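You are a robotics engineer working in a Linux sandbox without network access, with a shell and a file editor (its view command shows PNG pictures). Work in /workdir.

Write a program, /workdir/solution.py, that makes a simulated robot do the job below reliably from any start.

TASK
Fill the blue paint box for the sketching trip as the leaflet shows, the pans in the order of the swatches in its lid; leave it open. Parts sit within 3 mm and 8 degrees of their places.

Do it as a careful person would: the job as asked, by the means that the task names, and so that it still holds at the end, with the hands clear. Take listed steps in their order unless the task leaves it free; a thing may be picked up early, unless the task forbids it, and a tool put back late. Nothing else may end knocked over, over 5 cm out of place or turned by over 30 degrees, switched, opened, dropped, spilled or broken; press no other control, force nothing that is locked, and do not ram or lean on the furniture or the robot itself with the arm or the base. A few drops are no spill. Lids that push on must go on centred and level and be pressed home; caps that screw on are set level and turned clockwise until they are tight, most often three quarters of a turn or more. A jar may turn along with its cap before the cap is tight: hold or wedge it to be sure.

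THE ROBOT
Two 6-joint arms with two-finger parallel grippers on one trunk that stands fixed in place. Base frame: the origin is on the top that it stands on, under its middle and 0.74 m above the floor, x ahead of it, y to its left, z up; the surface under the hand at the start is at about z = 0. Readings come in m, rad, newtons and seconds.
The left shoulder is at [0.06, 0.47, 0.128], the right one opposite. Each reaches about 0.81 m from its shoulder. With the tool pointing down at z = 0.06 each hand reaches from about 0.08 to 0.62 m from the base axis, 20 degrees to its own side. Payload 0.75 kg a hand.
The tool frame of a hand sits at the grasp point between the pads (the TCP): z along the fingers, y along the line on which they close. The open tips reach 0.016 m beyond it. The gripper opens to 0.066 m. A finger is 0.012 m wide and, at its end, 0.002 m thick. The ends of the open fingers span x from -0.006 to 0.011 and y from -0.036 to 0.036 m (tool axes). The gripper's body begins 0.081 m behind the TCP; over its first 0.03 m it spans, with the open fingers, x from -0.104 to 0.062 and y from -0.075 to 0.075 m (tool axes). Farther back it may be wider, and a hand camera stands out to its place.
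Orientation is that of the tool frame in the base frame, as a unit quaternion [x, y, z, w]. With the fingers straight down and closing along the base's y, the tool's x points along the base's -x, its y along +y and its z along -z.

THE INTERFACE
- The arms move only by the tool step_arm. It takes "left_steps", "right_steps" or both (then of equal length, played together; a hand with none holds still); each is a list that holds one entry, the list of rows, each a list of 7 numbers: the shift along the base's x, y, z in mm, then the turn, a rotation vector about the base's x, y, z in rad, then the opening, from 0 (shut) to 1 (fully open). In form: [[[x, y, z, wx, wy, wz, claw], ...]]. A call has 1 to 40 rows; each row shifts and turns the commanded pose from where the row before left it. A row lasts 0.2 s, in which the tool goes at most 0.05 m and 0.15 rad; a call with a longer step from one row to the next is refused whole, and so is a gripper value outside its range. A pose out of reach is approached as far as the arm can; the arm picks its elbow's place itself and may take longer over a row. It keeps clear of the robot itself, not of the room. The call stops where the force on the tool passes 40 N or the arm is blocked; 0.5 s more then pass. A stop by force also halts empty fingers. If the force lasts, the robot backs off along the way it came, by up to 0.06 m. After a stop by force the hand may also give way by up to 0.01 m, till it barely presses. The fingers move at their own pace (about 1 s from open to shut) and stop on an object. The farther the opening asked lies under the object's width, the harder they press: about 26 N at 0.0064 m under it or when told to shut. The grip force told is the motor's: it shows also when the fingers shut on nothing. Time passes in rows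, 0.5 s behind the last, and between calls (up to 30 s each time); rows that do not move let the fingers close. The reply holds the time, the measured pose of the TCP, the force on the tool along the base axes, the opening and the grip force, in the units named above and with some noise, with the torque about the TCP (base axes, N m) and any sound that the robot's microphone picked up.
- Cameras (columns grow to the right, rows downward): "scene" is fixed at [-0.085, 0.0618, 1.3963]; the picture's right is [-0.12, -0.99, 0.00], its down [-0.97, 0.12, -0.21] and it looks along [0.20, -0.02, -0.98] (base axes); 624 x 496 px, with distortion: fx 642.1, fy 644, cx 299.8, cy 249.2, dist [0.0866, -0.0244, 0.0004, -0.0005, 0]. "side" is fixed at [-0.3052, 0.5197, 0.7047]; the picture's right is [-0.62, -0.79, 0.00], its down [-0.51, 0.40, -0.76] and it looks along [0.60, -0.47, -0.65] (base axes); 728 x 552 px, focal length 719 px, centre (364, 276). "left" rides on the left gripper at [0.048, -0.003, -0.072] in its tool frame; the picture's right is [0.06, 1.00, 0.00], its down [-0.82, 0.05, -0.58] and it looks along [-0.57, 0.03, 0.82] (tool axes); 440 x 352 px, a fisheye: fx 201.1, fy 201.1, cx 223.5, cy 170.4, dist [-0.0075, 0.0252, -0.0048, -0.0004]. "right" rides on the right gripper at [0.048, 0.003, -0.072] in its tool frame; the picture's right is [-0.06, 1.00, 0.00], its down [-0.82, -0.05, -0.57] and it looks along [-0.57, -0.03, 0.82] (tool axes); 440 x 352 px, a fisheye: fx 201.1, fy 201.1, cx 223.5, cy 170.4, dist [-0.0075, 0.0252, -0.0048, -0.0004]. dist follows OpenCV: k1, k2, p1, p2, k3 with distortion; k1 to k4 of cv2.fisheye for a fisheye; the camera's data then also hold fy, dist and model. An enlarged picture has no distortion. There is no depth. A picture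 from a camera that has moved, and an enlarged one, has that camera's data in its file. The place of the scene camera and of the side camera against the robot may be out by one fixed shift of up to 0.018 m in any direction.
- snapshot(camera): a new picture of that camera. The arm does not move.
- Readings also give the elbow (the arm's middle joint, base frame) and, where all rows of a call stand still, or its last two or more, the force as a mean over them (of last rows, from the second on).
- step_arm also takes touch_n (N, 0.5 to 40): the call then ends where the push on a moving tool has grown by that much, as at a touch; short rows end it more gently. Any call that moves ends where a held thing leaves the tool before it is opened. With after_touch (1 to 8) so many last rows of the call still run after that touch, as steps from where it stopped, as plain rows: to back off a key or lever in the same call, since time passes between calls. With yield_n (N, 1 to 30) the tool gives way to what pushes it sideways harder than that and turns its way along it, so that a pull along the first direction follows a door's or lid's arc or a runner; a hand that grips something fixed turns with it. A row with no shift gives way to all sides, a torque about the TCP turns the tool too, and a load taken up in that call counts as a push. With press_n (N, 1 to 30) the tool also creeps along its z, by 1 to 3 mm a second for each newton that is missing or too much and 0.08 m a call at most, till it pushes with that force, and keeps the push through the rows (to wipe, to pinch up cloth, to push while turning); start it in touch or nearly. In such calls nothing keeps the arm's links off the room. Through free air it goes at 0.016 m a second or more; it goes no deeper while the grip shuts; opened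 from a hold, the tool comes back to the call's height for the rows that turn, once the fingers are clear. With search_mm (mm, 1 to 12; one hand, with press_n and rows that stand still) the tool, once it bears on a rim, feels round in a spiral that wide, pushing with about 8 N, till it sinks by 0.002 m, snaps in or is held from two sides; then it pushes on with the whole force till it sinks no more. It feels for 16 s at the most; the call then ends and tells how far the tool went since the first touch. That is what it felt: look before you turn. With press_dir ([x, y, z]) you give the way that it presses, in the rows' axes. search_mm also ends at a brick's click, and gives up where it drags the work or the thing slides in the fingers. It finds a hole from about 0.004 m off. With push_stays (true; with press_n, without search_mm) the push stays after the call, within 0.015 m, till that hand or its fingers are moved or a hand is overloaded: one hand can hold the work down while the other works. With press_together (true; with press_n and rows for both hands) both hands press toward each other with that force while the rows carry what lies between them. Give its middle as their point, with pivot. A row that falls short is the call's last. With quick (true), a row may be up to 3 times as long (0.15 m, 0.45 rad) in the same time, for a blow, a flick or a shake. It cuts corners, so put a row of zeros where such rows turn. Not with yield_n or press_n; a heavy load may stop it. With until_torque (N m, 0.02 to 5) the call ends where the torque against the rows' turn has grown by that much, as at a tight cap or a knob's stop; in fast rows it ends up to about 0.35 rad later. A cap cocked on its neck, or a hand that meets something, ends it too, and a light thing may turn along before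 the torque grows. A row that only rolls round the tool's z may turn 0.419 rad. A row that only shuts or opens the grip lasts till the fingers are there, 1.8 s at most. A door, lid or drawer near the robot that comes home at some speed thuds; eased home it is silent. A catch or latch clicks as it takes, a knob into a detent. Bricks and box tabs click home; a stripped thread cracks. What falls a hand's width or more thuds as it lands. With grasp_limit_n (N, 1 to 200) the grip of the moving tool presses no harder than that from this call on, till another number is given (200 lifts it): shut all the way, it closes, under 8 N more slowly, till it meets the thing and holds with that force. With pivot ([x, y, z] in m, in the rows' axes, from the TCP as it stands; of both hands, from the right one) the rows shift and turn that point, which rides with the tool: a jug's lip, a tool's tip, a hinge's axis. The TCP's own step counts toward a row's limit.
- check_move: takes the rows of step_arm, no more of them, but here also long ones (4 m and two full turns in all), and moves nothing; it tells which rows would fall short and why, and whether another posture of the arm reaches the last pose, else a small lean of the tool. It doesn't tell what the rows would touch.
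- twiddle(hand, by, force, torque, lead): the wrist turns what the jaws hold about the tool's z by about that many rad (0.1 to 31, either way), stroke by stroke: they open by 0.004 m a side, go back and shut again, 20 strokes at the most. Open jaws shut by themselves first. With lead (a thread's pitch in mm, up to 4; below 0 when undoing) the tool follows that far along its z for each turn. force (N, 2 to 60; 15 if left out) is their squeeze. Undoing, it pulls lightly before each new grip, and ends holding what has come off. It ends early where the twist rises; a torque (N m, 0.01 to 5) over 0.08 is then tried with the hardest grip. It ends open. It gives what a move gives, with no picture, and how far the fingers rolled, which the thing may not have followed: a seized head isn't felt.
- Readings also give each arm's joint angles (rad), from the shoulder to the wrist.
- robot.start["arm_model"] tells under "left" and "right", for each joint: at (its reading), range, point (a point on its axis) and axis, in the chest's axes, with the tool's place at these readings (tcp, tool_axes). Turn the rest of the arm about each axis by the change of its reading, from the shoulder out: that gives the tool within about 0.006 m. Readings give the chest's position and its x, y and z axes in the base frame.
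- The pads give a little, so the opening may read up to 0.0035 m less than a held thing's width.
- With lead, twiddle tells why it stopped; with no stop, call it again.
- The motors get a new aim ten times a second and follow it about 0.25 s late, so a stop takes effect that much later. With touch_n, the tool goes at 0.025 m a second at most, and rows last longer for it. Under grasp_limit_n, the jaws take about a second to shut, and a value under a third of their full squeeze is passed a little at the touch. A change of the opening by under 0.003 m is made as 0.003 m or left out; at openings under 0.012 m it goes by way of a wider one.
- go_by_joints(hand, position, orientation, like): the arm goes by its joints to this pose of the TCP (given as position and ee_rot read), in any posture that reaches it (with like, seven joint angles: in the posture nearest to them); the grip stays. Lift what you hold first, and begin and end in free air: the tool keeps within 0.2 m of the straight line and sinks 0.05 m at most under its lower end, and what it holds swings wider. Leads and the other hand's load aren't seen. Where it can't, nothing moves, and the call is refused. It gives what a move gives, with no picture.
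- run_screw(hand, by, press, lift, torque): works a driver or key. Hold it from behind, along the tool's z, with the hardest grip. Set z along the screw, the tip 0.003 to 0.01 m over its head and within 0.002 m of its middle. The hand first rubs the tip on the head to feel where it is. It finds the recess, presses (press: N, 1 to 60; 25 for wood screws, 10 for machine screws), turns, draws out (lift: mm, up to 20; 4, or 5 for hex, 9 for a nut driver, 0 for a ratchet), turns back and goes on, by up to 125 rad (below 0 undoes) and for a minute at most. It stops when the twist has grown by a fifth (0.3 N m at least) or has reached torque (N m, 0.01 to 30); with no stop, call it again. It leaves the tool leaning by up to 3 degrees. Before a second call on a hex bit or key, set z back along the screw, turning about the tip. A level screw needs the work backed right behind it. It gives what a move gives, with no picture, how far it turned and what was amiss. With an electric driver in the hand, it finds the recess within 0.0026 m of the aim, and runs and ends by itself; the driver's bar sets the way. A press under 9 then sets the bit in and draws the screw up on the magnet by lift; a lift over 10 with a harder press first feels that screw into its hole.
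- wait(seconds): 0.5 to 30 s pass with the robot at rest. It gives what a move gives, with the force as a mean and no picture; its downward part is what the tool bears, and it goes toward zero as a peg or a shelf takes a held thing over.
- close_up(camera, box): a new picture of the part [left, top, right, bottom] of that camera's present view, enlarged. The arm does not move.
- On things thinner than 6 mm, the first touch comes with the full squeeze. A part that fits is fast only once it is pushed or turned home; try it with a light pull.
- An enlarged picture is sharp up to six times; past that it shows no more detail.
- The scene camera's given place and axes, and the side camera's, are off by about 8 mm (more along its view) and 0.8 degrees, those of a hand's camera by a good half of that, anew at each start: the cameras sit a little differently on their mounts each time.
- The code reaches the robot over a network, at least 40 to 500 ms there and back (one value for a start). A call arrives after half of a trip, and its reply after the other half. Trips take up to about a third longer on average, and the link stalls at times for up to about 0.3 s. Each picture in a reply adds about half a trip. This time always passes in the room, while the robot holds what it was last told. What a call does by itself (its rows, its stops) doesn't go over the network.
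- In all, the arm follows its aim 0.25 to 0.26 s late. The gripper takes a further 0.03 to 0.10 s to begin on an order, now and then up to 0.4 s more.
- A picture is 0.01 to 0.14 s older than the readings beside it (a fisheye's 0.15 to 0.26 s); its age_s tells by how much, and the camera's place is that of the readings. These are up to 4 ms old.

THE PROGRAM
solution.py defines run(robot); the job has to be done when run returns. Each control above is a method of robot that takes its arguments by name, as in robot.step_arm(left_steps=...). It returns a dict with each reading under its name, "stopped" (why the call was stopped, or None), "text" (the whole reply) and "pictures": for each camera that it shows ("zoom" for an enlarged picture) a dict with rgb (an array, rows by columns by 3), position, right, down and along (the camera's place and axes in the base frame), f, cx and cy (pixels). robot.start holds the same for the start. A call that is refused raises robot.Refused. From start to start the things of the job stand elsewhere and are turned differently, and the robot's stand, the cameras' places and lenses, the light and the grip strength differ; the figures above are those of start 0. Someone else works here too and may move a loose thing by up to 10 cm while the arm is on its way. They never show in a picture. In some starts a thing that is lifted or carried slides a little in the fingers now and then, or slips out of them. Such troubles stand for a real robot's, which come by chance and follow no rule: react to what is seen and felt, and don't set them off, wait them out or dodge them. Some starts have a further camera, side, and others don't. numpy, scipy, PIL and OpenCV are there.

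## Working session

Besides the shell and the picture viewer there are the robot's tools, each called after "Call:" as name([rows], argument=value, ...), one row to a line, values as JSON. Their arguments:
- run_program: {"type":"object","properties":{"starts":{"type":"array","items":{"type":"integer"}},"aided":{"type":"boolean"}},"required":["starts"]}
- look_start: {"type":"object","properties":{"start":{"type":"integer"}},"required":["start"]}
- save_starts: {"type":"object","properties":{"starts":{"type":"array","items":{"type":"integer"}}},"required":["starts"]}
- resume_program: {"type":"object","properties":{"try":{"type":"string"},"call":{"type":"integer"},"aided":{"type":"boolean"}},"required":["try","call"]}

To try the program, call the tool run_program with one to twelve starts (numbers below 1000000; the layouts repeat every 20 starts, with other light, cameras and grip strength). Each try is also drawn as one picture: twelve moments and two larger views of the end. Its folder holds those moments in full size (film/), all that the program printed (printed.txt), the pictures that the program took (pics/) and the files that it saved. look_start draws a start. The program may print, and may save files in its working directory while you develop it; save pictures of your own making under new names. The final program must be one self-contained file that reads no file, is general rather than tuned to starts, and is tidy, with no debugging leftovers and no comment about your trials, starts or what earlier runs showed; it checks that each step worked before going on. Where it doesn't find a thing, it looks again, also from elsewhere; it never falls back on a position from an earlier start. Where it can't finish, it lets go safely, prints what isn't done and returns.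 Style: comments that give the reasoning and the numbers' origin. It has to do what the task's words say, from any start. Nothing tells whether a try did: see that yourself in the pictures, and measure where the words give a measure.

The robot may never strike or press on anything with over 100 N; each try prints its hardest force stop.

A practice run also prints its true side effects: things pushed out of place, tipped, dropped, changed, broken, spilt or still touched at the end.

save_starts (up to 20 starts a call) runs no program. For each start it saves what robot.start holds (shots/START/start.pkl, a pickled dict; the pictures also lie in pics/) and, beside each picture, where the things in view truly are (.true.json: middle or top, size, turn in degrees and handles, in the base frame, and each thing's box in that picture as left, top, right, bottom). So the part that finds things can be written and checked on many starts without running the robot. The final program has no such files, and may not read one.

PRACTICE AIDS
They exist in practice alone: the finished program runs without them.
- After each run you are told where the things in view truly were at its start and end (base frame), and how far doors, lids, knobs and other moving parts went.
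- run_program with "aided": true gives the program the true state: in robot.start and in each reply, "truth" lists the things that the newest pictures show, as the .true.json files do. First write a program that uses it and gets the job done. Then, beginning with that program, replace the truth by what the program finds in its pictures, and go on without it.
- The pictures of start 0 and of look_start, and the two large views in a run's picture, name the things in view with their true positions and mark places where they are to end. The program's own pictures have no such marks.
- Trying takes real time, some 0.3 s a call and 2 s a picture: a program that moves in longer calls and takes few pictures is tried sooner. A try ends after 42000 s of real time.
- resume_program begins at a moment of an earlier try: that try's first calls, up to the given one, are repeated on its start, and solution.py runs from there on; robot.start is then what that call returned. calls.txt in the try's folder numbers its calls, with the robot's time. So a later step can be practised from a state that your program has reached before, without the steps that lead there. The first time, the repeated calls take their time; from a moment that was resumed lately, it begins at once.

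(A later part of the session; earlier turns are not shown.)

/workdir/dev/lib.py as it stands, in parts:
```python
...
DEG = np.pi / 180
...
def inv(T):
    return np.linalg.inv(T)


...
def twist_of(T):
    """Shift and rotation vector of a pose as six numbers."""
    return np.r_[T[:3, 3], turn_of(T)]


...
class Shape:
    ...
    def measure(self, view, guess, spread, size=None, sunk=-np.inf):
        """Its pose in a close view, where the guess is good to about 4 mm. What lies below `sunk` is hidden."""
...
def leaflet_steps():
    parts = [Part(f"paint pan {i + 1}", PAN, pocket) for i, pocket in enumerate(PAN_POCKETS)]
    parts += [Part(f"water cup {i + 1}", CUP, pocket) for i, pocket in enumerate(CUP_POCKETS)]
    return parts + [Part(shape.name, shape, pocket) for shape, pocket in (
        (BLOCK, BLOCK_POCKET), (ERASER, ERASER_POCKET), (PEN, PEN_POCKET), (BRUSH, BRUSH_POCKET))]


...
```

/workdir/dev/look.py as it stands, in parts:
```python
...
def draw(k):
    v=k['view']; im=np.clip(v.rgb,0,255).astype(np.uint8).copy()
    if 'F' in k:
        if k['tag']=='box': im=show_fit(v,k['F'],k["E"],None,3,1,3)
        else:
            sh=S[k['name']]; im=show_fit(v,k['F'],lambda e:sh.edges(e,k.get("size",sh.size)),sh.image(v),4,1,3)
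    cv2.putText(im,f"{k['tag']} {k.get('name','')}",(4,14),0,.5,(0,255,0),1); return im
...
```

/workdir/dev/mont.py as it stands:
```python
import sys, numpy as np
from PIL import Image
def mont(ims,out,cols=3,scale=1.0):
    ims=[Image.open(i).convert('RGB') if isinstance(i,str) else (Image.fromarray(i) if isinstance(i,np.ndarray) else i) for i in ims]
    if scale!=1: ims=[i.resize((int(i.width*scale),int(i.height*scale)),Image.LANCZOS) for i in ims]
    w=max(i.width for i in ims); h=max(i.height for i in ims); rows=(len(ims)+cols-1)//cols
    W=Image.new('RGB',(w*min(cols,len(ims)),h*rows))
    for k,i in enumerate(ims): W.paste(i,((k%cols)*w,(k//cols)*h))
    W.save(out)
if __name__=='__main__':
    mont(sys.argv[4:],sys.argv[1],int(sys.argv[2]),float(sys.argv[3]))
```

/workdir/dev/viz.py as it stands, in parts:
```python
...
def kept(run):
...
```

```bash
cd /workdir; cat src/10_geometry.py src/20_views.py src/30_box.py src/40_kinematics.py; cat build.py dev/dbg.py
```

```text
"""Fill the paint box as the leaflet shows."""
import cv2
import numpy as np
from scipy.optimize import least_squares, linear_sum_assignment
from scipy.spatial.transform import Rotation

# ---------------------------------------------------------------------------
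# Geometry. Lengths are in mm, angles in rad, poses are 4 x 4 matrices.
# ---------------------------------------------------------------------------

DEG = np.pi / 180
UP = np.array([0.0, 0.0, 1.0])


def pose(shift=(0, 0, 0), turn=(0, 0, 0)):
    """The pose with this origin and this rotation vector."""
    T = np.eye(4)
    T[:3, :3] = cv2.Rodrigues(np.array(turn, float))[0]
    T[:3, 3] = shift
    return T


def flat(x, y, z, yaw):
    """The pose of a thing that stands upright."""
    return pose((x, y, z), (0, 0, yaw))


def inv(T):
    return np.linalg.inv(T)


def apply(T, points):
    return np.asarray(points, float) @ T[:3, :3].T + T[:3, 3]


def moved(T, shift):
    """T shifted along the world's axes."""
    return pose(shift) @ T


def turn_of(T):
    return Rotation.from_matrix(T[:3, :3]).as_rotvec()


def twist_of(T):
    """Shift and rotation vector of a pose as six numbers."""
    return np.r_[T[:3, 3], turn_of(T)]


def yaw_of(T):
    return np.arctan2(T[1, 0] - T[0, 1], T[0, 0] + T[1, 1])


def upright(T, z):
    """T without its tilt, at this height."""
    return flat(T[0, 3], T[1, 3], z, yaw_of(T))


def tilt_of(T):
    return np.arccos(np.clip(T[2, 2], -1, 1))


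def wrap(angle, period=2 * np.pi):
    return (angle + period / 2) % period - period / 2


def norm(v):
    return np.linalg.norm(v, axis=-1)


def unit(v):
    return v / (norm(v)[..., None] + 1e-12)


def block_corners(x, y, z):
    """The eight corners of a cuboid, given by its three ranges."""
    return np.array([(a, b, c) for a in x for b in y for c in z], float)
# ---------------------------------------------------------------------------
# Pictures, and fitting the edges of a known shape to them.
# ---------------------------------------------------------------------------

class View:
    """A picture together with its lens and the camera's pose in the world."""

    def __init__(self, picture, camera=None):
        self.rgb = np.asarray(picture["rgb"], np.float32)
        self.focal = np.array([picture["f"], picture.get("fy", picture["f"])])
        self.centre = np.array([picture["cx"], picture["cy"]])
        self.dist = picture.get("dist")
        self.fisheye = picture.get("model") == "fisheye"
        axes = np.array([picture[k] for k in ("right", "down", "along")], float).T
        self.told = pose(1000 * np.array(picture["position"]), Rotation.from_matrix(axes).as_rotvec())
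        self.camera = self.told if camera is None else camera
        self.hidden = np.zeros(self.rgb.shape[:2], np.uint8)

    def project(self, points):
        """Pixels of world points; far outside the picture for points behind the lens."""
        p = (np.asarray(points, float) - self.camera[:3, 3]) @ self.camera[:3, :3]
        xy, z = p[..., :2], p[..., 2:]
        k = self.dist
        if self.fisheye:
            r = norm(xy)[..., None] + 1e-9
            a = np.arctan2(r, z)
            xy = xy / r * a * (1 + a**2 * (k[0] + a**2 * (k[1] + a**2 * (k[2] + a**2 * k[3]))))
        else:
            xy = xy / np.maximum(z, 1.0)
            if k is not None:
                # The two tangential terms come to under a pixel and are left out.
                r2 = np.minimum(norm(xy)[..., None] ** 2, 1.0)
                xy = xy * (1 + r2 * (k[0] + r2 * (k[1] + r2 * k[4])))
        return np.where(z > 1.0, xy * self.focal + self.centre, -1e4)

    def sees(self, pixels):
        """Which pixels lie in the picture and are not known to be covered."""
        h, w = self.hidden.shape
        x, y = np.moveaxis(np.rint(pixels), -1, 0)
        inside = (x > 0) & (x < w - 1) & (y > 0) & (y < h - 1)
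        return inside & (self.hidden[np.clip(y, 0, h - 1).astype(int), np.clip(x, 0, w - 1).astype(int)] == 0)

    def hide(self, points, margin=3):
        """Mark what lies behind the convex body with these corners as covered."""
        pixels = self.project(points)
        if np.abs(pixels).max() < 9e3:
            hull = cv2.convexHull(np.rint(pixels).astype(np.int32))
            cv2.fillConvexPoly(self.hidden, hull, 1)
            cv2.polylines(self.hidden, [hull], True, 1, 2 * margin)

    def colours(self, points):
        """The colours at those of the world points that can be seen."""
        pixels = self.project(points)
        x, y = np.rint(pixels[self.sees(pixels)]).astype(int).T
        return self.rgb[y, x]

    def from_above(self, xs, ys, z):
        """The picture redrawn on the level plane z, at xs (columns) and ys (rows), and where it is seen."""
        x, y = np.meshgrid(xs, ys)
        pixels = self.project(np.stack([x, y, np.full(x.shape, z)], -1)).astype(np.float32)
        return cv2.remap(self.rgb, pixels, None, cv2.INTER_LINEAR), self.sees(pixels)


def rect_edges(centre, size, inset=1.5, spacing=2.5):
    """Edge samples round a level rectangle, as rows of point, direction and outward normal."""
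    rows = []
    for axis in (0, 1):
        along, across = np.eye(3)[axis], np.eye(3)[1 - axis]
        half = size[axis] / 2 - inset
        for side in (-1, 1):
            for s in np.linspace(-half, half, max(3, int(size[axis] / spacing))):
                rows.append([centre + s * along + side * size[1 - axis] / 2 * across, along, side * across])
    return np.array(rows)


def ring_edges(centre, diameter, count=40):
    """The same round a level circle."""
    a = np.arange(count) * 2 * np.pi / count
    out = np.c_[np.cos(a), np.sin(a), 0 * a]
    return np.stack([centre + out * diameter / 2, np.cross(UP, out), out], 1)


def block_creases(size, top, radius, inset):
    """Samples along the edges of a rounded cuboid's core: point, direction and the normals of both faces."""
    core, rows = np.array(size) / 2 - radius, []
    for axis in np.flatnonzero(core > inset):
        along, a, b = np.roll(np.eye(3), -axis, 0)
        for s in np.linspace(-1, 1, int(2 * core[axis])) * (core[axis] - inset):
            rows += [[UP * (top - size[2] / 2) + s * along + (i * a + j * b) * core, along, i * a, j * b]
                     for i in (-1, 1) for j in (-1, 1)]
    return np.array(rows)


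def outline(creases, radius, eye):
    """The edge samples of those creases, rounded with this radius, that bound the body as seen from eye."""
    point, along, a, b = np.moveaxis(creases, 1, 0)
    out = unit(np.cross(along, point - eye))
    out *= np.sign((out * (a + b)).sum(1))[:, None]
    return np.stack([point + radius * out, along, out], 1)[((out * a).sum(1) > 0) & ((out * b).sum(1) > 0)]


def shifted(edges, shift):
    return edges + np.outer((1, 0, 0), shift)


def inward(edges):
    """The same edges with their bright side inside."""
    return edges * np.array([1, 1, -1])[:, None]


def find_edges(view, image, T, edges, reach, innermost=False):
    """Look across each predicted edge for the nearest, or the innermost, clear rise of `image`.

    `image` is scaled so that a rise of 1 is a clear edge; in one with three channels,
    any change of colour counts as a rise. Gives the samples that found an edge, the
    pixels found, the directions across, the weights, and how many samples were in sight.
    """
    point = apply(T, edges[:, 0])
    pixel = view.project(point)
    along = unit(view.project(point + 0.3 * edges[:, 1] @ T[:3, :3].T) - pixel)
    across = along[:, ::-1] * (1, -1)
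    side = ((view.project(point + 0.3 * edges[:, 2] @ T[:3, :3].T) - pixel) * across).sum(1)
    across *= np.sign(side)[:, None]
    steps = np.arange(-reach - 1.5, reach + 1.51, 0.5)
    path = pixel[:, None] + across[:, None] * steps[:, None]
    profile = np.mean([cv2.remap(image, (path + d * along[:, None]).astype(np.float32), None, cv2.INTER_LINEAR)
                       for d in (-1.5, 0, 1.5)], 0)
    seen = view.sees(path)
    rise = profile[:, 4:] - profile[:, :-4]
    if rise.ndim == 3:
        rise = norm(rise)
    before, here, after = rise[:, :-2], rise[:, 1:-1], rise[:, 2:]
    steps = steps[3:-3]
    peak = (here >= before) & (here > after) & seen[:, :-6] & seen[:, 6:]
    # All clear edges count alike, so that the nearest one wins, not the strongest.
    strength = np.minimum(here, 1.0) * peak
    if innermost:
        strength *= np.cumsum(strength == 1, 1) - (strength == 1) == 0
        i, k = np.arange(len(edges)), np.argmax(strength, 1)
    else:
        i, k = np.arange(len(edges)), np.argmax(strength * np.exp(-(steps / reach) ** 2), 1)
    a, b, c = before[i, k], here[i, k], after[i, k]
    offset = steps[k] + 0.25 * (a - c) / np.minimum(a - 2 * b + c, -1e-9)
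    ok = strength[i, k] > 0.2
    found = pixel + across * offset[:, None]
    return edges[ok, 0], found[ok], across[ok], strength[i, k][ok], view.sees(pixel).sum()


class Fit:
    """A fitted pose, the share of the edge samples in sight that agree with it, and their number."""

    def __init__(self, T, share=0.0, count=0):
        self.pose, self.share, self.count = T, share, count


def fit_edges(view, image, edges, start, prior, spread, reaches, innermost=False):
    """Move a pose from `start` till the shape's edges lie on those in the picture.

    edges: the samples, or a function that gives them for the camera's place in the shape's frame.
    prior, spread: the expected pose and its six standard deviations in its own axes.
    reaches: the search width in pixels for each round, from wide to narrow.
    """
    spread = np.asarray(spread, float)
    x = twist_of(inv(prior) @ start)
    nudges = np.diag([0.02] * 3 + [2e-4] * 3)

    def pose_at(v):
        return prior @ pose(v[:3], v[3:])

    for reach in reaches:
        T = pose_at(x)
        samples = edges(apply(inv(T), view.camera[:3, 3])) if callable(edges) else edges
        points, found, across, weight, in_sight = find_edges(view, image, T, samples, reach, innermost)
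        if len(weight) < 8:
            return Fit(start)

        def misses(v):
            return ((view.project(apply(pose_at(v), points)) - found) * across).sum(1)

        miss = misses(x)
        slope = np.stack([(misses(x + d) - miss) / d.sum() for d in nudges], 1)
        step = np.zeros(6)
        # Reweighted least squares with a shrinking tolerance. Neighbouring samples err
        # together, so each counts as no better than a third of the search width.
        for tolerance in np.array([1, 0.7, 0.5, 0.35, 0.35, 0.35]) * reach:
            w = weight / (1 + ((miss + slope @ step) / tolerance) ** 2) ** 2 / (reach / 3) ** 2
            step = -np.linalg.solve((slope.T * w) @ slope + np.diag(spread**-2), (slope.T * w) @ miss + x / spread**2)
        x = x + step
    count = int((np.abs(misses(x)) < max(0.8, 0.3 * reaches[-1])).sum())
    return Fit(pose_at(x), count / max(1, in_sight), count)


def paleness(view):
    """The weakest colour channel: high on white, low on paint and in shade.

    A unit is 6 % of the brightest thing nearby, so light and exposure drop out.
    """
    pale = cv2.GaussianBlur(view.rgb, (0, 0), 0.7).min(2)
    return pale / cv2.GaussianBlur(cv2.dilate(pale, np.ones((41, 41))) + 20, (0, 0), 15) / 0.06


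def colourfulness(view):
    """All three channels, with a change of 8 % as the unit."""
    return np.log(cv2.GaussianBlur(view.rgb, (0, 0), 1.2) + 20) / 0.08


def best_match(layers, templates, angles):
    """Slide and turn templates over feature layers; the best summed response and its angle per pixel."""
    size = templates[0].shape[0]
    best = np.full(layers[0].shape, -np.inf, np.float32)
    best_angle = np.zeros(layers[0].shape, np.float32)
    for angle in angles:
        turn = cv2.getRotationMatrix2D(((size - 1) / 2,) * 2, -angle / DEG, 1)
        score = sum(cv2.filter2D(layer.astype(np.float32), -1, cv2.warpAffine(template, turn, (size, size)),
                                 borderType=cv2.BORDER_CONSTANT) for layer, template in zip(layers, templates))
        best_angle[score > best] = angle
        best = np.maximum(best, score)
    return best, best_angle


def mean_of(mask):
    """The template that takes the mean over a mask."""
    return mask / mask.sum()
# ---------------------------------------------------------------------------
# The paint box. Its frame lies in the middle of the white insert's top, with x
# along the hinge to the right and y toward the hinge. The sizes were measured
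# in enlarged pictures.
# ---------------------------------------------------------------------------

BOX_TOP = 17.0
INSERT_SIZE = (214.0, 144.0)
CARD_CENTRE, CARD_SIZE = np.array([0.0, 153.0, -13.0]), (190.0, 120.0)
BOX_OUTLINE = ((-110.0, 110.0), (-75.0, 228.0))       # with the open lid
SWATCHES = np.array([(-74.3 + 29.7 * i, y, CARD_CENTRE[2]) for y in (179.5, 127.0) for i in range(6)])
PAN_POCKETS = [(-90.0 + 24 * i, y) for y in (50.0, 2.0) for i in range(6)]
CUP_POCKETS = [(80.0, 48.0), (80.0, 4.0)]
BLOCK_POCKET, ERASER_POCKET = (54.0, -48.0), (89.0, -48.0)
PEN_POCKET, BRUSH_POCKET = (-37.0, -34.0), (-37.0, -58.0)

INSERT_CORNERS = block_corners((-110, 0, 110), (-75, 0, 75), (0,))
INSERT_RIM = rect_edges(np.zeros(3), INSERT_SIZE)
BLUE_FRAMES = np.vstack([INSERT_RIM, rect_edges(CARD_CENTRE, CARD_SIZE)])


def blueness(rgb):
    """Near 1 on the box's blue and 0 on white, wood and black, whatever the exposure."""
    r, _, b = np.moveaxis(cv2.GaussianBlur(rgb, (0, 0), 0.7), -1, 0)
    return np.clip((b - r - 6) / (b + r + 30) / 0.2, 0, 1)


def search_box(view, xs, ys, angles):
    """The box's rough pose: a blue frame with a pale card in it, next to a pale insert on darker wood."""
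    cell = xs[1] - xs[0]
    rgb, seen = view.from_above(xs, ys, BOX_TOP)
    pale = np.clip(np.log((rgb.min(2) + 1) / np.median(rgb.min(2)[seen] + 1)) / 0.4, 0, 1)
    grid = np.arange(-int(270 / cell), int(270 / cell) + 1) * cell
    x, y = np.meshgrid(grid, grid)

    def within(centre, size, margin=0):
        return 1.0 * ((abs(x - centre[0]) < size[0] / 2 + margin) & (abs(y - centre[1]) < size[1] / 2 + margin))

    insert, card = within((0, 0), INSERT_SIZE), within(CARD_CENTRE, CARD_SIZE)
    lid_frame = within(CARD_CENTRE, CARD_SIZE, 15) - card
    surround = within((0, 0), INSERT_SIZE, 20) - insert
    templates = [mean_of(lid_frame) - mean_of(card), (mean_of(insert) - mean_of(surround) + mean_of(card)) / 2]
    score, angle = best_match([blueness(rgb) * seen, pale * seen], templates, angles)
    i, j = np.unravel_index(np.argmax(score), score.shape)
    return flat(xs[j], ys[i], BOX_TOP, angle[i, j])


def rough_box(view, edges, guess, spread, reaches):
    """The box's pose to about a pixel, in a picture that shows most of it.

    The pockets repeat every 24 mm, so the blue frames, which don't, come first. A wide
    search can stray, so narrower ones are tried too, and the pockets decide.
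    """
    blue, pale, fits = 2 * blueness(view.rgb), paleness(view), []
    for first in range(len(reaches)):
        start = fit_edges(view, blue, BLUE_FRAMES, guess, guess, spread, reaches[first:]).pose
        fits.append(fit_edges(view, pale, edges, start, guess, spread, (3, 2, 1.5)))
    return max(fits, key=lambda fit: fit.count)
# ---------------------------------------------------------------------------
# The arms' kinematics, from the arm model in robot.start.
# ---------------------------------------------------------------------------

UPPER_ARM, FOREARM, HAND = np.array([60.0, 0.0, 300.0]), 300.0, 199.7
UPPER_LENGTH, UPPER_BEND = np.hypot(60, 300), np.arctan2(60, 300)
JOINT_RANGE = np.array([(-3.05, 3.05), (-1.815, 1.222), (0.035, 3.107), (-3.05, 3.05), (-1.83, 2.2), (-3.05, 3.05)])
DOWN = pose(turn=(0, np.pi, 0))       # fingers down, closing along the world's y
TIP = pose((3.3, 0.0, 16.0))          # the middle between the fingertips, which are 10 mm wide


def turn_y(a):
    c, s = np.cos(a), np.sin(a)
    return np.array([[c, 0, s], [0, 1, 0], [-s, 0, c]])


def turn_z(a):
    c, s = np.cos(a), np.sin(a)
    return np.array([[c, -s, 0], [s, c, 0], [0, 0, 1]])


def tool_pose(tip, yaw=0.0, lean=0.0):
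    """The tool with its fingertips at this point, turned by yaw and leaning about its closing line."""
    return flat(*tip, yaw) @ DOWN @ pose(turn=(0, lean, 0)) @ inv(TIP)


class Kinematics:
    """One arm: the ideal chain that the readings follow, and the errors that the real one has.

    The errors are six joint offsets, three sags (shoulder, elbow and wrist give way with
    the load on them), the shoulder's place in the world, and the hand camera's place and
    turn on its mount.
    """

    ERROR_SPREAD = np.r_[[0.03, 0.02, 0.02, 0.05, 0.05, 0.05], [0.02] * 3, [25, 25, 1], [0.4] * 3, [0.008] * 3]

    def __init__(self, side, mount):
        self.sign = -1 if side == "left" else 1       # the left arm's roll joints count the other way
        self.shoulder = np.array([60.0, -470.0 * self.sign, 128.0])
        self.told_mount = mount                       # the camera on the tool, as the pictures state it
        self.seen_mount = mount                       # and as the fingertips in its picture show it
        self.errors = np.zeros(18)

    def forward(self, q):
        s, T = self.sign, np.eye(4)
        waist = turn_z(s * q[0])
        forearm = waist @ turn_y(q[1] + q[2])
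        T[:3, :3] = forearm @ turn_z(s * q[3]) @ turn_y(q[4]) @ turn_z(s * q[5])
        T[:3, 3] = self.shoulder + waist @ turn_y(q[1]) @ UPPER_ARM + FOREARM * forearm[:, 2] + HAND * T[:3, 2]
        return T

    def inverse(self, T):
        """Joint angles with the elbow up; out of reach, the elbow's angle is that of a straight arm."""
        s = self.sign
        wrist = T[:3, 3] - HAND * T[:3, 2] - self.shoulder
        azimuth = np.arctan2(wrist[1], wrist[0])
        cosine = (wrist @ wrist - UPPER_LENGTH**2 - FOREARM**2) / (2 * UPPER_LENGTH * FOREARM)
        bend = np.arccos(np.clip(cosine, -1, 1))
        upper = (np.arctan2(np.hypot(wrist[0], wrist[1]), wrist[2])
                 - np.arctan2(FOREARM * np.sin(bend), UPPER_LENGTH + FOREARM * np.cos(bend)))
        M = (turn_z(azimuth) @ turn_y(upper + bend)).T @ T[:3, :3]
        return np.array([s * azimuth, upper - UPPER_BEND, bend + UPPER_BEND, s * np.arctan2(M[1, 2], M[0, 2]),
                         np.arccos(np.clip(M[2, 2], -1, 1)), s * np.arctan2(M[2, 1], -M[2, 0])])

    @staticmethod
    def load(q):
        """The weight's moment about shoulder, elbow and wrist, up to a factor (m of lever)."""
        wrist = 0.05 * np.sin(q[1] + q[2] + q[4])
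        elbow = wrist + 0.21 * np.sin(q[1] + q[2])
        return np.array([elbow + 0.306 * np.sin(q[1] + UPPER_BEND), elbow, wrist])

    def offsets(self, q, errors):
        offsets = errors[:6].copy()
        offsets[[1, 2, 4]] += errors[6:9] * self.load(q)
        return offsets

    def true_tool(self, q, errors=None):
        """Where the tool really is at these joint readings."""
        errors = self.errors if errors is None else errors
        return moved(self.forward(q + self.offsets(q, errors)), errors[9:12])

    def readings_for(self, T):
        """The joint readings at which the tool really is at T."""
        q = self.inverse(moved(T, -self.errors[9:12]))
        return q - self.offsets(q - self.offsets(q, self.errors), self.errors)

    def mount(self, errors=None):
        errors = self.errors if errors is None else errors
        return TIP @ pose(errors[12:15], errors[15:]) @ inv(TIP) @ self.seen_mount

    def calibrate(self, sightings):
        """Fit the errors to pairs of joint readings and true camera poses; gives the misfits in mm."""
        def misfits(errors):
            mount = self.mount(errors)
            # Compared at the tool, where it matters. 0.1 degree weighs as much as 0.4 mm.
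            return np.array([twist_of(inv(camera @ inv(mount)) @ self.true_tool(q, errors))
                             for q, camera in sightings]) * ([1] * 3 + [230] * 3)

        def residuals(x):
            return np.r_[misfits(x * self.ERROR_SPREAD).ravel() / 0.4, x]

        self.errors = least_squares(residuals, self.errors / self.ERROR_SPREAD).x * self.ERROR_SPREAD
        return norm(misfits(self.errors))
import sys,glob
s=''.join(open(f).read().rstrip('\n')+'\n\n\n' for f in sorted(glob.glob('/workdir/src/[0-9]*.py'))).rstrip('\n')+'\n'
clean=''.join(l for l in s.splitlines(True) if '#DBG' not in l)
open('/workdir/dev/lib.py','w').write(clean)
if sys.argv[1:]==['-']: open('/workdir/solution.py','w').write(clean)
elif len(sys.argv)>1:
    for f in sys.argv[1:]: s+='\n\n'+open(f).read()
    open('/workdir/solution.py','w').write(s)
import pickle as _pk
np.set_printoptions(precision=2, suppress=True, linewidth=200)
_LOG = open('notes.txt', 'w')
def note(*a):
    print(*a, file=_LOG, flush=True)
_KEPT = []
def keep(tag, **k):
    k = dict(k)
    for n, v in k.items():
        if isinstance(v, View):
            d = dict(v.__dict__); d['rgb'] = v.rgb.astype(np.uint8); k[n] = ('view', d)
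    with open('kept.pkl', 'ab') as f: _pk.dump((tag, k), f)
DG = np.array([1, 1, 1, 57.3, 57.3, 57.3])
```

```bash
cd /workdir/dev; cat t48.py; cat t38.py; cat t43.py; ls ../runs | tail -20
```

```text
import sys,glob
from sm import *
for f in sorted(glob.glob(f'/workdir/runs/{sys.argv[1]}_start*')):
    run=f.split('/')[-1]
    if len(sys.argv)>3 and run.split('start')[1] not in sys.argv[3].split(','): continue
    for b in blocks(run):
        if not b[0].startswith(tuple(sys.argv[2].split(','))): continue
        s=run[9:]+' '+b[0]
        for l in b[1:]:
            t=l.split()[0]; n=nums(l)
            if t=='final': break
            if t=='plan': s+=f' {l.split()[1][0]}{n[1]:.0f}'
            if t=='inspect': s+=f' i{n[0]:.1f}'
            if t=='hold': s+=f' h({n[2]:.1f},{n[4]:.1f},{n[6]:.1f})'
            if t in('dip','slide','level','check'): s+=f' {t[0]}({n[0]:.1f},{n[1]:.1f},{n[2]:.1f},t{n[5]:.1f})'
            if t=='in': s+=f' => {n[0]} {n[1]:.1f} {n[2]:.1f}'
            if t=='seated': s+=f' => {n[2]:.1f} {n[3]:.1f} {n[4]:.1f}'
            if t=='TROUBLE': s+=' '+l[8:40]
        print(s)
import sys,glob,re
from lib import *
from sm import nums
np.set_printoptions(precision=2,suppress=True,linewidth=200)
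rows=[]
for f in sorted(glob.glob(f'/workdir/runs/{sys.argv[1]}_start*/notes.txt')):
    name=None; cur=None; first=True
    for l in open(f):
        t=l.split()[0] if l.split() else ''; n=nums(l)
        if t=='find_box': box=pose(n[2:5],n[5:8])
        if re.match(r'(paint pan|water cup|blotting|eraser|pen|brush)',l): name=l.strip(); k=0
        if t=='plan': side=l.split()[1]
        if t=='way': corner=np.array(n[2:4])
        if t=='above' and name.startswith('paint'):
            p=apply(box,(*PAN_POCKETS[int(name.split()[-1])-1],0)); sh=np.array([60,470 if side=='left' else -470])
            r=p[:2]-sh; d=box[:2,:2]@corner/2**.5
            k+=1; cur=dict(f=f.split('/')[-2],name=name,k=k,r=norm(r),rad=d@unit(r),tip=n[5]-n[2]-1.1,tr=[],ok=0,side=side); rows.append(cur)
        if t in('above','dip','slide','level','again') and cur and name.startswith('paint'): cur['tr'].append((t,n))
        if t=='seated' and cur and name==cur['name']: cur['ok']=int(abs(n[4])<2.5 and n[0]>.6); cur['seat']=n[2:8]
R=[r for r in rows if r['k']==1 and r['tip']>4.3]
for lo,hi in((-1,-.6),(-.6,-.3),(-.3,0),(0,.3),(.3,1)):
  for rl,rh in((0,480),(480,900)):
    S=[r for r in R if lo<=r['rad']<hi and rl<r['r']<=rh]
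    if not S: continue
    sl=np.array([next((n for t,n in r['tr'] if t=='slide'),[np.nan]*6)[:3] for r in S])
    print(lo,hi,rl,len(S),'ok',sum(r['ok'] for r in S),'slide1 mean',np.nanmean(sl,0),'sd',np.nanstd(sl,0),'nslides',np.mean([sum(t=='slide' for t,n in r['tr']) for r in S]).round(1))
S=np.array([r['seat'] for r in rows if r['ok']]); print('seated',len(S),S.mean(0),S.std(0),abs(S).max(0))
for tag in('above','dip','level'):
    A=np.array([[n for t,n in r['tr'] if t==tag][0 if tag=='dip' else -1] for r in R if r['ok']]); print(tag,A.mean(0),A.std(0))
if len(sys.argv)>2:
  for r in R:
    if not r['ok'] and r['rad']>-.6:
        print(r['f'][4:],r['name'][6:],r['side'][0],round(r['r']),round(r['rad'],2),'tip',round(r['tip'],1),' | '.join(f"{t[0]} {n[0]:.1f} {n[1]:.1f} {n[2]:.1f}" for t,n in r['tr']))
from viz import *
from sm import nums
np.set_printoptions(precision=1, suppress=True, linewidth=200)
for s in (0,1,3,4,5,6,7,8,9,10,12,15):
    run=f'014_start{s}'; v=[k for k in kept(run) if k['tag']=='end'][0]['view']
    n=nums([l for l in open(f'../runs/{run}/notes.txt') if l.startswith('find_box')][-1]); box=pose(n[2:5],n[5:8]); v.camera=inv(box)@v.camera
    xs=np.arange(-75,75,.1); out=[]
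    for y in(-34,-58):
        p=v.from_above(xs-37,np.arange(y-1.5,y+1.6,.5),4)[0].mean(0); g=np.gradient(cv2.GaussianBlur(p[None],(0,0),3)[0],axis=0)
        def pk(lo,hi,f): m=(xs>lo)&(xs<hi); return xs[m][np.argmax(f[m])]
        if y==-34: out+=[pk(15,38,g[:,0]),pk(15,38,-g[:,0])]
        else: out+=['|',pk(-72,-55,g[:,1]-g[:,0]),pk(-8,12,g[:,0]),pk(55,72,g[:,2]-g[:,0])]
    print(s,*[o if o=='|' else round(o,1) for o in out],'px',round(1400/v.focal[0],2))
014_start1
014_start10
014_start12
014_start15
014_start3
014_start4
014_start5
014_start6
014_start7
014_start8
014_start9
015_start0
016_start0
016_start1
016_start12
016_start5
016_start6
016_start7
016_start8
016_start9
```

```bash
cd /workdir/dev; python3 t48.py 016 blotting,eraser 2>&1 | cut -c1-420
```

```text
0 blotting block r-0 i1.0 h(1.4,-1.2,0.9) d(-2.1,-2.3,-3.3,t11.4) s(1.1,1.8,-4.8,t9.8) s(0.9,2.3,-6.8,t7.8) l(2.3,1.1,-10.3,t1.3) h(-1.5,0.5,4.4) c(0.4,1.4,-11.0,t1.3) => -0.2 -0.6 -1.0
0 eraser r0 i1.0 h(0.0,0.5,-2.9) d(-0.7,-1.2,-2.5,t7.2) s(-0.2,0.5,-5.4,t4.3) l(0.1,0.4,-5.0,t1.8) h(1.6,0.4,-11.5) c(-1.4,0.4,-6.4,t1.8) => -0.9 -0.4 0.3
1 blotting block r-0 i0.9 h(0.2,-0.2,1.8) d(-3.3,-3.2,-2.6,t11.1) s(2.0,1.0,-3.8,t9.9) s(2.4,0.6,-5.0,t8.7) l(1.8,0.8,-7.2,t3.6) h(-1.7,1.0,2.5) c(0.2,0.9,-6.7,t3.6) => 0.2 -0.6 -1.2
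1 eraser r-0 i1.0 h(-0.2,0.3,0.3) d(-1.5,-1.2,-2.7,t6.4) s(0.6,0.4,-5.9,t3.3) l(1.1,0.6,-5.7,t0.4) h(0.8,0.9,-12.2) c(2.0,0.6,-7.0,t0.4) => -0.7 -0.6 -0.7
12 blotting block r-0 i1.0 h(0.0,-1.2,1.5) d(-2.7,-2.6,-2.2,t10.5) s(2.5,1.3,-4.6,t8.1) l(1.4,2.3,-6.4,t2.9) h(0.2,-0.2,-0.7) c(1.5,2.4,-6.8,t2.9) => 0.3 -0.6 -1.6
12 eraser r-0 i1.0 h(0.1,-0.2,-0.2) d(-1.4,-1.9,-1.3,t10.2) d(-1.2,-1.6,-3.0,t8.4) s(0.1,-0.5,-4.9,t6.7) s(1.4,0.0,-4.9,t6.6) l(2.6,1.3,-4.3,t4.4) h(0.1,0.4,0.1) c(2.6,1.4,-3.6,t4.4) => -0.4 -0.3 0.1
5 blotting block r-0 i1.0 h(-0.1,-0.7,2.4) d(-3.3,-1.6,-2.1,t12.4) s(1.8,2.6,-4.5,t10.1) l(0.7,2.1,-4.1,t7.6) h(0.2,-0.1,-0.7) c(1.0,2.2,-4.6,t7.6) => -0.6 -0.5 -2.0
5 eraser r0 i1.0 h(0.0,-1.4,-1.3) d(-1.9,-2.3,-3.2,t10.4) s(0.3,0.1,-4.7,t9.0) s(1.7,0.6,-4.6,t9.1) s(3.2,1.3,-4.6,t9.1) l(5.1,3.5,-2.2,t8.7) h(-0.2,0.5,0.5) c(4.9,3.6,-1.8,t8.7) h(0.6,-0.4,-3.1) d(-3.6,-1.5,-2.2,t11.5) s(2.2,1.5,-6.7,t7.1) l(1.1,-0.4,-5.1,t5.7) h(-0.1,1.6,-0.7) c(0.9,-0.3,-3.8,t5.7) => 0.5 1.0 0.1
6 blotting block r-0 i1.0 h(0.6,-0.1,1.8) d(-3.8,-2.9,-3.1,t11.7) s(0.6,3.9,-5.7,t9.1) l(-0.1,1.5,-7.4,t4.1) h(0.1,0.3,-0.1) c(0.1,1.6,-7.4,t4.3) => -0.1 -0.6 -1.2
6 eraser r-0 i1.0 h(1.0,0.2,-0.2) d(-0.9,-2.6,-2.6,t7.1) s(-1.2,-1.6,-3.4,t6.4) s(-0.4,-1.6,-4.3,t5.6) s(-0.3,-1.6,-4.4,t5.7) l(6.1,5.2,-5.4,t1.4) h(0.6,2.3,-13.0) c(6.8,4.4,-7.9,t1.4) h(-1.2,-0.4,11.0) d(-2.7,-3.7,-2.5,t6.8) s(-0.5,-2.1,-3.2,t6.3) s(1.0,0.9,-6.9,t2.7) l(3.6,2.1,-4.3,t2.0) h(0.7,1.5,-2.1) c(2.5,2.3,-4.2,t2.0) => -3.5 -0.5 0.4
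6 eraser r0 i1.0 => -3.2 -0.6 0.3 r0 h(-0.2,0.7,-0.3) d(-3.0,-3.4,-2.4,t8.1) s(-2.2,-2.5,-3.1,t7.6) s(-2.2,-2.2,-3.1,t7.6) s(3.8,5.1,-4.4,t6.1) l(4.9,4.5,-5.3,t2.5) h(0.0,0.7,-1.4) c(5.0,4.5,-5.0,t2.5) => -0.2 -0.3 0.4
7 blotting block r-0 i0.9 h(0.4,-0.5,2.3) r0
7 blotting block r0 i0.9 h(0.5,-0.9,1.8) d(-2.9,-2.7,-3.6,t9.8) s(1.5,2.1,-6.1,t7.2) l(1.2,1.1,-9.1,t1.2) h(-0.6,-0.1,0.4) c(1.0,1.0,-9.2,t1.1) => 0.1 -0.6 -1.9
7 eraser r0 i1.0 h(-0.2,0.1,1.4) d(-1.9,-3.9,-2.1,t8.3) s(0.2,-2.6,-3.6,t6.8) s(0.5,-2.5,-3.8,t6.6) s(0.9,-2.4,-3.9,t6.6) l(3.5,3.4,-3.7,t3.4) h(0.8,1.0,-14.1) c(4.5,2.8,-5.9,t3.5) h(-1.5,-0.8,10.1) d(-2.3,-1.9,-3.2,t6.3) s(-0.5,0.3,-5.8,t4.0) l(1.7,1.6,-5.2,t1.4) h(1.8,0.6,-11.8) c(-0.1,2.5,-8.4,t1.4) h(-1.7,0.0,10.3) d(-1.7,-2.7,-2.2,t6.6) s(-0.5,0.2,-3.2,t5.6) s(-0.4,0.4,-3.4,t5.4) s(0.7,1.9,-2.6,t6.2) l(1.3,1.0,-
7 eraser r0 i1.0 h(0.0,-0.2,2.4) d(-1.6,-4.0,-2.4,t7.9) s(0.8,-0.7,-5.5,t4.8) l(1.4,-0.1,-5.4,t1.9) h(1.1,0.3,-14.8) c(2.9,0.0,-7.0,t1.9) => -1.2 -0.1 -1.0
8 blotting block r0 i0.8 h(0.4,-0.2,0.9) d(-1.1,-2.4,-3.8,t11.4) s(3.0,0.5,-5.9,t9.4) l(2.0,1.1,-8.5,t3.6) h(-0.8,1.1,-0.2) c(1.1,1.1,-7.4,t3.6) => 0.2 0.2 -1.8
8 eraser r0 i1.0 h(0.1,0.2,0.4) d(-2.0,-2.7,-2.8,t7.3) s(0.6,-0.1,-6.4,t3.7) l(0.9,0.5,-5.6,t1.5) h(1.2,1.8,-17.0) c(2.0,0.6,-6.3,t1.5) => -0.8 -0.7 -1.0
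9 blotting block r0 i0.8 h(0.2,-0.2,1.6) d(-2.0,-2.1,-3.6,t11.5) s(0.9,2.8,-6.7,t8.4) l(1.5,0.8,-10.2,t1.6) h(0.2,0.2,-0.2) c(1.6,0.9,-10.3,t1.6) => -0.6 -0.6 -1.7
9 eraser r-0 i1.0 h(0.2,0.6,0.8) d(-1.4,-2.2,-2.3,t7.4) s(0.2,1.2,-5.5,t4.2) l(0.5,1.5,-4.6,t2.3) h(0.9,0.6,-11.6) c(1.4,1.4,-6.1,t2.3) => -0.7 -0.7 -0.9
9 blotting block r-0 i1.0 => -4.3 -0.3 -1.7 r-0 h(0.3,-0.3,-1.4) h(0.2,-0.4,-0.7) d(-3.2,-3.9,-3.2,t12.1) s(0.6,2.7,-8.4,t6.8) l(1.0,2.5,-10.9,t1.3) h(-0.3,0.2,0.6) c(0.6,2.6,-10.9,t1.2) => 0.4 -0.4 -1.7
```

```bash
cd /workdir/dev; cat look.py viz.py sm.py | head -120
```

```text
# usage: look.py run idx idx ...   |  look.py run  (lists)
from viz import *
import sys
S={s.name:s for s in SHAPES}
def draw(k):
    v=k['view']; im=np.clip(v.rgb,0,255).astype(np.uint8).copy()
    if 'F' in k:
        if k['tag']=='box': im=show_fit(v,k['F'],k["E"],None,3,1,3)
        else:
            sh=S[k['name']]; im=show_fit(v,k['F'],lambda e:sh.edges(e,k.get("size",sh.size)),sh.image(v),4,1,3)
    cv2.putText(im,f"{k['tag']} {k.get('name','')}",(4,14),0,.5,(0,255,0),1); return im
if __name__=='__main__':
    K=kept(sys.argv[1])
    if len(sys.argv)==2: print('; '.join(f"{i} {k['tag']} {k.get('name','')}" for i,k in enumerate(K)))
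    else: mont([draw(K[int(i)]) for i in sys.argv[2:]],'m.png',4,.9)
from lib import *
from mont import mont
def show_fit(v,T,E,image=None,reach=1.5,scale=2,gain=8,base=None):
    image=paleness(v) if image is None else image
    if callable(E): E=E(apply(inv(T),v.camera[:3,3]))
    im=cv2.resize(np.clip(v.rgb,0,255).astype(np.uint8),None,fx=scale,fy=scale,interpolation=cv2.INTER_CUBIC) if base is None else base
    if base is None:
        hm=cv2.resize(v.hidden,None,fx=scale,fy=scale,interpolation=cv2.INTER_NEAREST); c,_=cv2.findContours(hm,cv2.RETR_LIST,cv2.CHAIN_APPROX_SIMPLE); cv2.drawContours(im,c,-1,(255,0,255),1)
    P,F,A,W,n=find_edges(v,image,T,E,reach); px=v.project(apply(T,P)); m=((F-px)*A).sum(1)
    sc=lambda p:tuple(np.rint((p+.5)*scale-.5).astype(int).tolist())
    for p in v.project(apply(T,E[:,0])):
        if abs(p).max()<2000: cv2.circle(im,sc(p),0,(255,0,0),-1)
    for p,a,r in zip(px,A,m): cv2.line(im,sc(p),sc(p+a*r*gain),(0,160,0) if r>0 else (0,0,255),1)
    return im
import pickle
def kept(run):
    out=[]
    with open(f'/workdir/runs/{run}/kept.pkl','rb') as f:
        while True:
            try: tag,k=pickle.load(f)
            except EOFError: return out
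            for n,v in k.items():
                if isinstance(v,tuple) and len(v)==2 and isinstance(v[0],str) and v[0]=='view':
                    o=View.__new__(View); o.__dict__.update(v[1]); o.rgb=o.rgb.astype(np.float32); k[n]=o
            k['tag']=tag; out.append(k)
# one line per attempt: usage sm.py run [all]
import sys,re
def blocks(run):
    B=[]
    for l in open(f'/workdir/runs/{run}/notes.txt'):
        l=l.rstrip()
        if re.match(r'(paint pan|water cup|blotting|eraser|pen|brush)',l): B.append([l])
        elif B: B[-1].append(l)
    return B
def nums(l): return [float(x) for x in re.findall(r'-?\d+\.?\d*(?:e-?\d+)?',l)]
if __name__=='__main__':
  for run in [a for a in sys.argv[1:] if a!='all']:
    print('==',run); out=[]
    for b in blocks(run):
        s=b[0].replace('paint pan ','P').replace('water cup ','C').replace('blotting ',''); odd=False
        for l in b[1:]:
            t=l.split()[0]; n=nums(l)
            if t=='plan': s+=' '+l.split()[1][0]+('!' if 'inf' in l else '')
            if t=='inspect' and n[0]<.7: s+=f' insp{n[0]}'; odd=True
            if t=='hold' and (n[0]<.7 or max(map(abs,n[2:5]))>2 or max(map(abs,n[5:8]))>3): s+=f' hold{n[0]}{n[2:8]}'; odd=True
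            if t=='box' and (n[0]<.7 or max(map(abs,n[2:5]))>2.5): s+=f' box{n[0]}/{n[1]:.0f}{n[2:5]}'; odd=True
            if t=='above': s+=' I'
            if t=='TROUBLE': s+=' TROUBLE '+l[8:60]; odd=True
            if t=='seated' and (n[0]<.7 or max(map(abs,n[2:5]))>1.8 or max(map(abs,n[5:8]))>3.5): s+=f' seated{n[0]}{n[2:8]}'; odd=True
        if s.count(' I')!=1: odd=True
        if odd or 'all' in sys.argv: print('  ',s[:330])
```

```bash
cd /workdir/dev; for s in 6 7 0 9; do python3 - <<EOF
from viz import *
K=kept('016_start$s')
print($s,'; '.join(f"{i} {k['tag']}" for i,k in enumerate(K) if k.get('name','')in('eraser',) or (k.get('name','')=='blotting block' and $s==9)))
EOF
done
```

```text
6 106 inspect; 107 hold; 108 box; 109 hold; 110 hold; 111 box; 112 hold; 113 seated; 114 box; 115 inspect; 116 box; 117 hold; 118 box; 119 hold; 120 seated; 121 box
7 98 inspect; 99 hold; 100 box; 101 hold; 102 hold; 103 box; 104 hold; 105 hold; 106 box; 107 hold; 108 inspect; 109 hold; 110 box; 111 hold; 112 seated; 113 box
0 108 inspect; 109 hold; 110 box; 111 hold; 112 seated; 113 box
9 104 inspect; 105 hold; 106 box; 107 hold; 108 seated; 109 box; 110 inspect; 111 hold; 112 box; 113 hold; 114 seated; 115 box; 125 inspect; 126 box; 127 hold; 128 box; 129 hold; 130 box; 131 hold; 132 seated; 133 box
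```

```bash
cd /workdir/dev; python3 - <<EOF
from look import *
K6=kept('016_start6'); K0=kept('016_start0'); K7=kept('016_start7');K9=kept('016_start9')
mont([draw(k) for k in (K0[109],K0[111],K0[112],K6[109],K6[112],K6[113],K6[115],K7[107])],'m.png',4,.9)
EOF
```

```text
(no output)
```

View /workdir/dev/m.png

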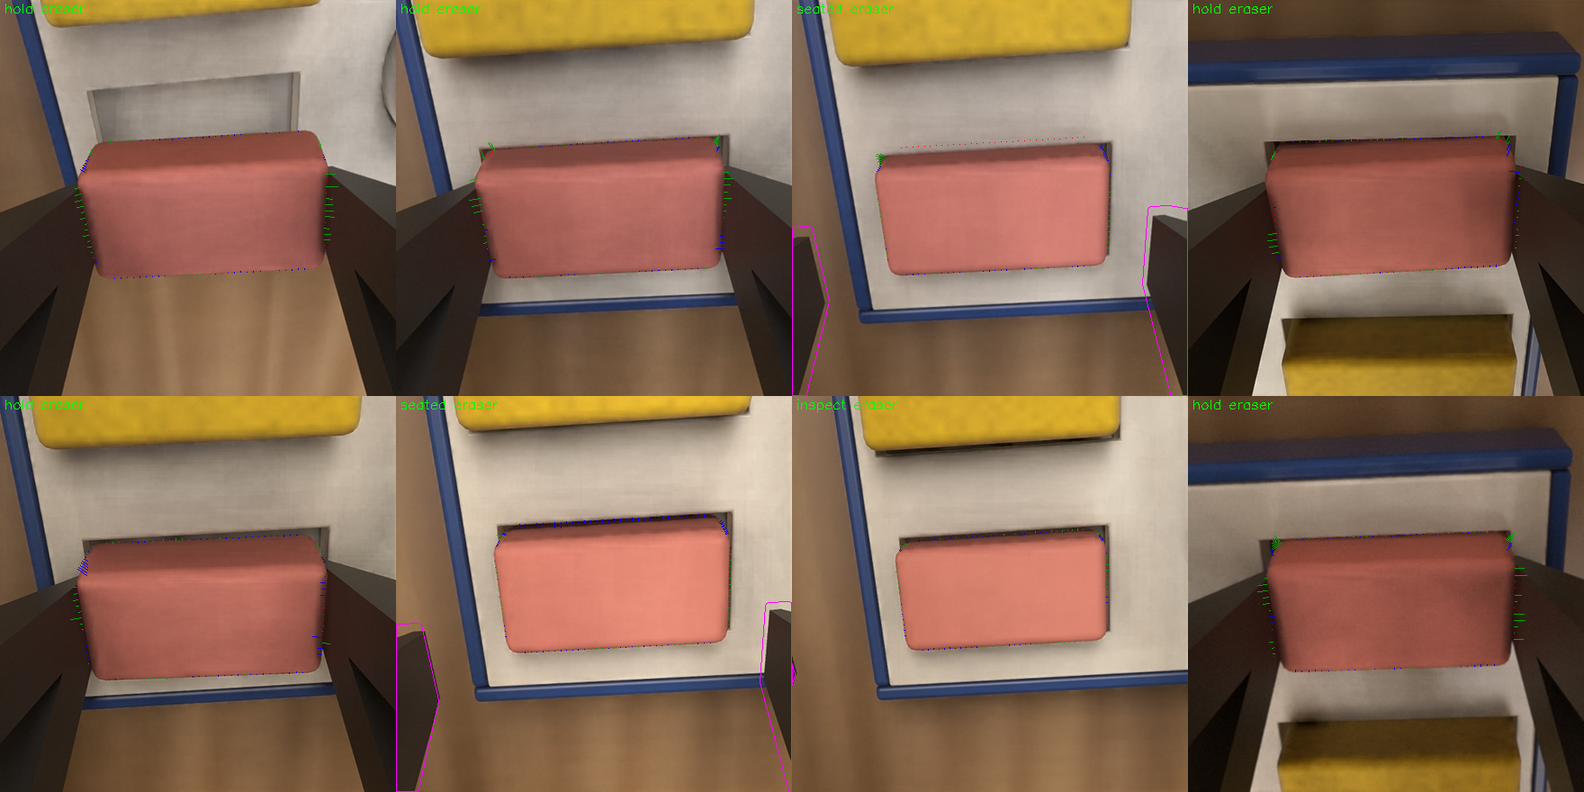

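```bash
cd /workdir/dev; cat > t49.py <<'EOF'
from viz import *
import sys,glob
np.set_printoptions(precision=1, suppress=True, linewidth=200)
P=leaflet_steps()
for f in sorted(glob.glob(f'../runs/{sys.argv[1]}_start*')):
    run=f.split('/')[-1]; K=[k for k in kept(run) if k['tag']=='end']; s=run[9:]
    for k in K:
        v,B=k['view'],k['B']; s+=' |'
        for p in P[-2:]:
            seat=B@p.seat
            fit=p.shape.measure(v,seat,[4,1,.3,.003,.003,.02],sunk=p.shape.depth)
            t=twist_of(inv(seat)@fit.pose)
            s+=f' {p.name[0]}{fit.share:.2f}({t[0]:.1f},{t[1]:.1f},{t[5]/DEG:.1f})'
    print(s)
EOF
python3 t49.py 016
```

```text
0 | p0.95(-1.4,0.5,-0.0) b0.72(-1.5,-0.6,-0.1) | p0.93(-1.4,0.5,-0.1) b0.80(0.0,0.6,0.2) | p0.92(-1.3,0.5,-0.1) b0.82(0.0,0.6,0.1) | p0.93(-1.3,0.5,-0.1) b0.80(0.0,0.6,0.1)
1 | p0.81(-1.6,0.6,-0.0) b0.76(-1.7,0.6,-0.0) | p0.82(-1.6,0.5,-0.0) b0.68(1.2,0.5,0.1) | p0.81(-1.6,0.5,0.0) b0.75(-1.3,0.6,0.2) | p0.83(-1.6,0.5,0.0) b0.70(0.9,0.5,0.2) | p0.82(-1.6,0.5,0.0) b0.70(0.9,0.6,0.2) | p0.83(-1.6,0.5,0.0) b0.77(3.2,0.6,0.2)
12 | p0.65(1.2,0.6,-0.0) b0.61(-0.7,-0.7,0.0) | p0.65(0.2,0.4,0.0) b0.59(-0.8,-0.7,0.0) | p0.65(0.2,0.4,-0.0) b0.59(-0.8,-0.7,0.0) | p0.73(0.2,0.3,0.0) b0.79(-4.5,0.5,0.1) | p0.67(0.2,0.3,0.0) b0.76(-1.9,0.6,0.0) | p0.80(0.1,0.3,-0.0) b0.79(-4.6,0.5,0.1)
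5 | p0.74(-0.1,0.6,-0.0) b0.62(-1.0,-0.4,0.0) | p1.00(-0.7,0.5,-0.0) b0.59(-1.0,-0.4,0.0) | p1.00(-0.7,0.5,-0.0) b0.76(-2.1,0.8,0.1) | p0.95(-0.6,0.6,-0.1) b0.77(2.1,0.8,0.1) | p0.94(-0.6,0.6,-0.1) b0.76(0.0,0.8,0.1) | p0.99(-0.6,0.6,-0.1) b0.76(0.0,0.8,0.1) | p0.99(-0.6,0.6,-0.1) b0.76(0.0,0.8,0.1)
6 | p0.81(-0.3,0.6,0.1) b0.59(-1.2,-0.5,-0.0) | p0.62(0.2,0.5,0.1) b0.72(1.8,0.7,0.2) | p0.67(0.3,0.5,0.0) b1.00(-0.9,0.7,0.1) | p0.62(0.2,0.6,0.0) b1.00(-1.0,0.7,0.1) | p0.61(0.2,0.6,0.0) b1.00(-1.0,0.7,0.1)
7 | p0.73(-1.6,0.4,-0.1) b0.56(-4.5,-0.7,0.0) | p0.74(-1.5,0.3,-0.1) b1.00(-0.8,0.7,0.1) | p0.75(-1.6,0.3,-0.1) b1.00(-0.8,0.7,0.1) | p0.73(-1.6,0.3,-0.1) b1.00(-0.8,0.7,0.1)
8 | p0.81(-2.1,-0.7,0.1) b0.75(0.2,0.3,0.0) | p0.81(-2.0,-0.7,0.1) b1.00(-0.9,-0.8,-0.1) | p0.81(-2.0,-0.7,0.1) b1.00(-0.9,-0.8,-0.1) | p0.81(-2.0,-0.7,0.1) b1.00(-0.9,-0.8,-0.1)
9 | p0.85(-1.5,0.6,-0.0) b0.72(-1.7,-0.6,-0.1) | p0.88(-1.5,0.6,-0.0) b0.75(-1.9,0.7,0.3) | p0.88(-1.5,0.6,-0.0) b0.75(-1.9,0.8,0.3) | p0.92(-1.5,0.6,-0.0) b0.63(-1.1,0.3,-0.8) | p0.88(-1.4,0.6,0.0) b0.72(0.9,0.7,0.0) | p0.88(-1.4,0.6,-0.0) b0.72(0.9,0.7,0.0)
```

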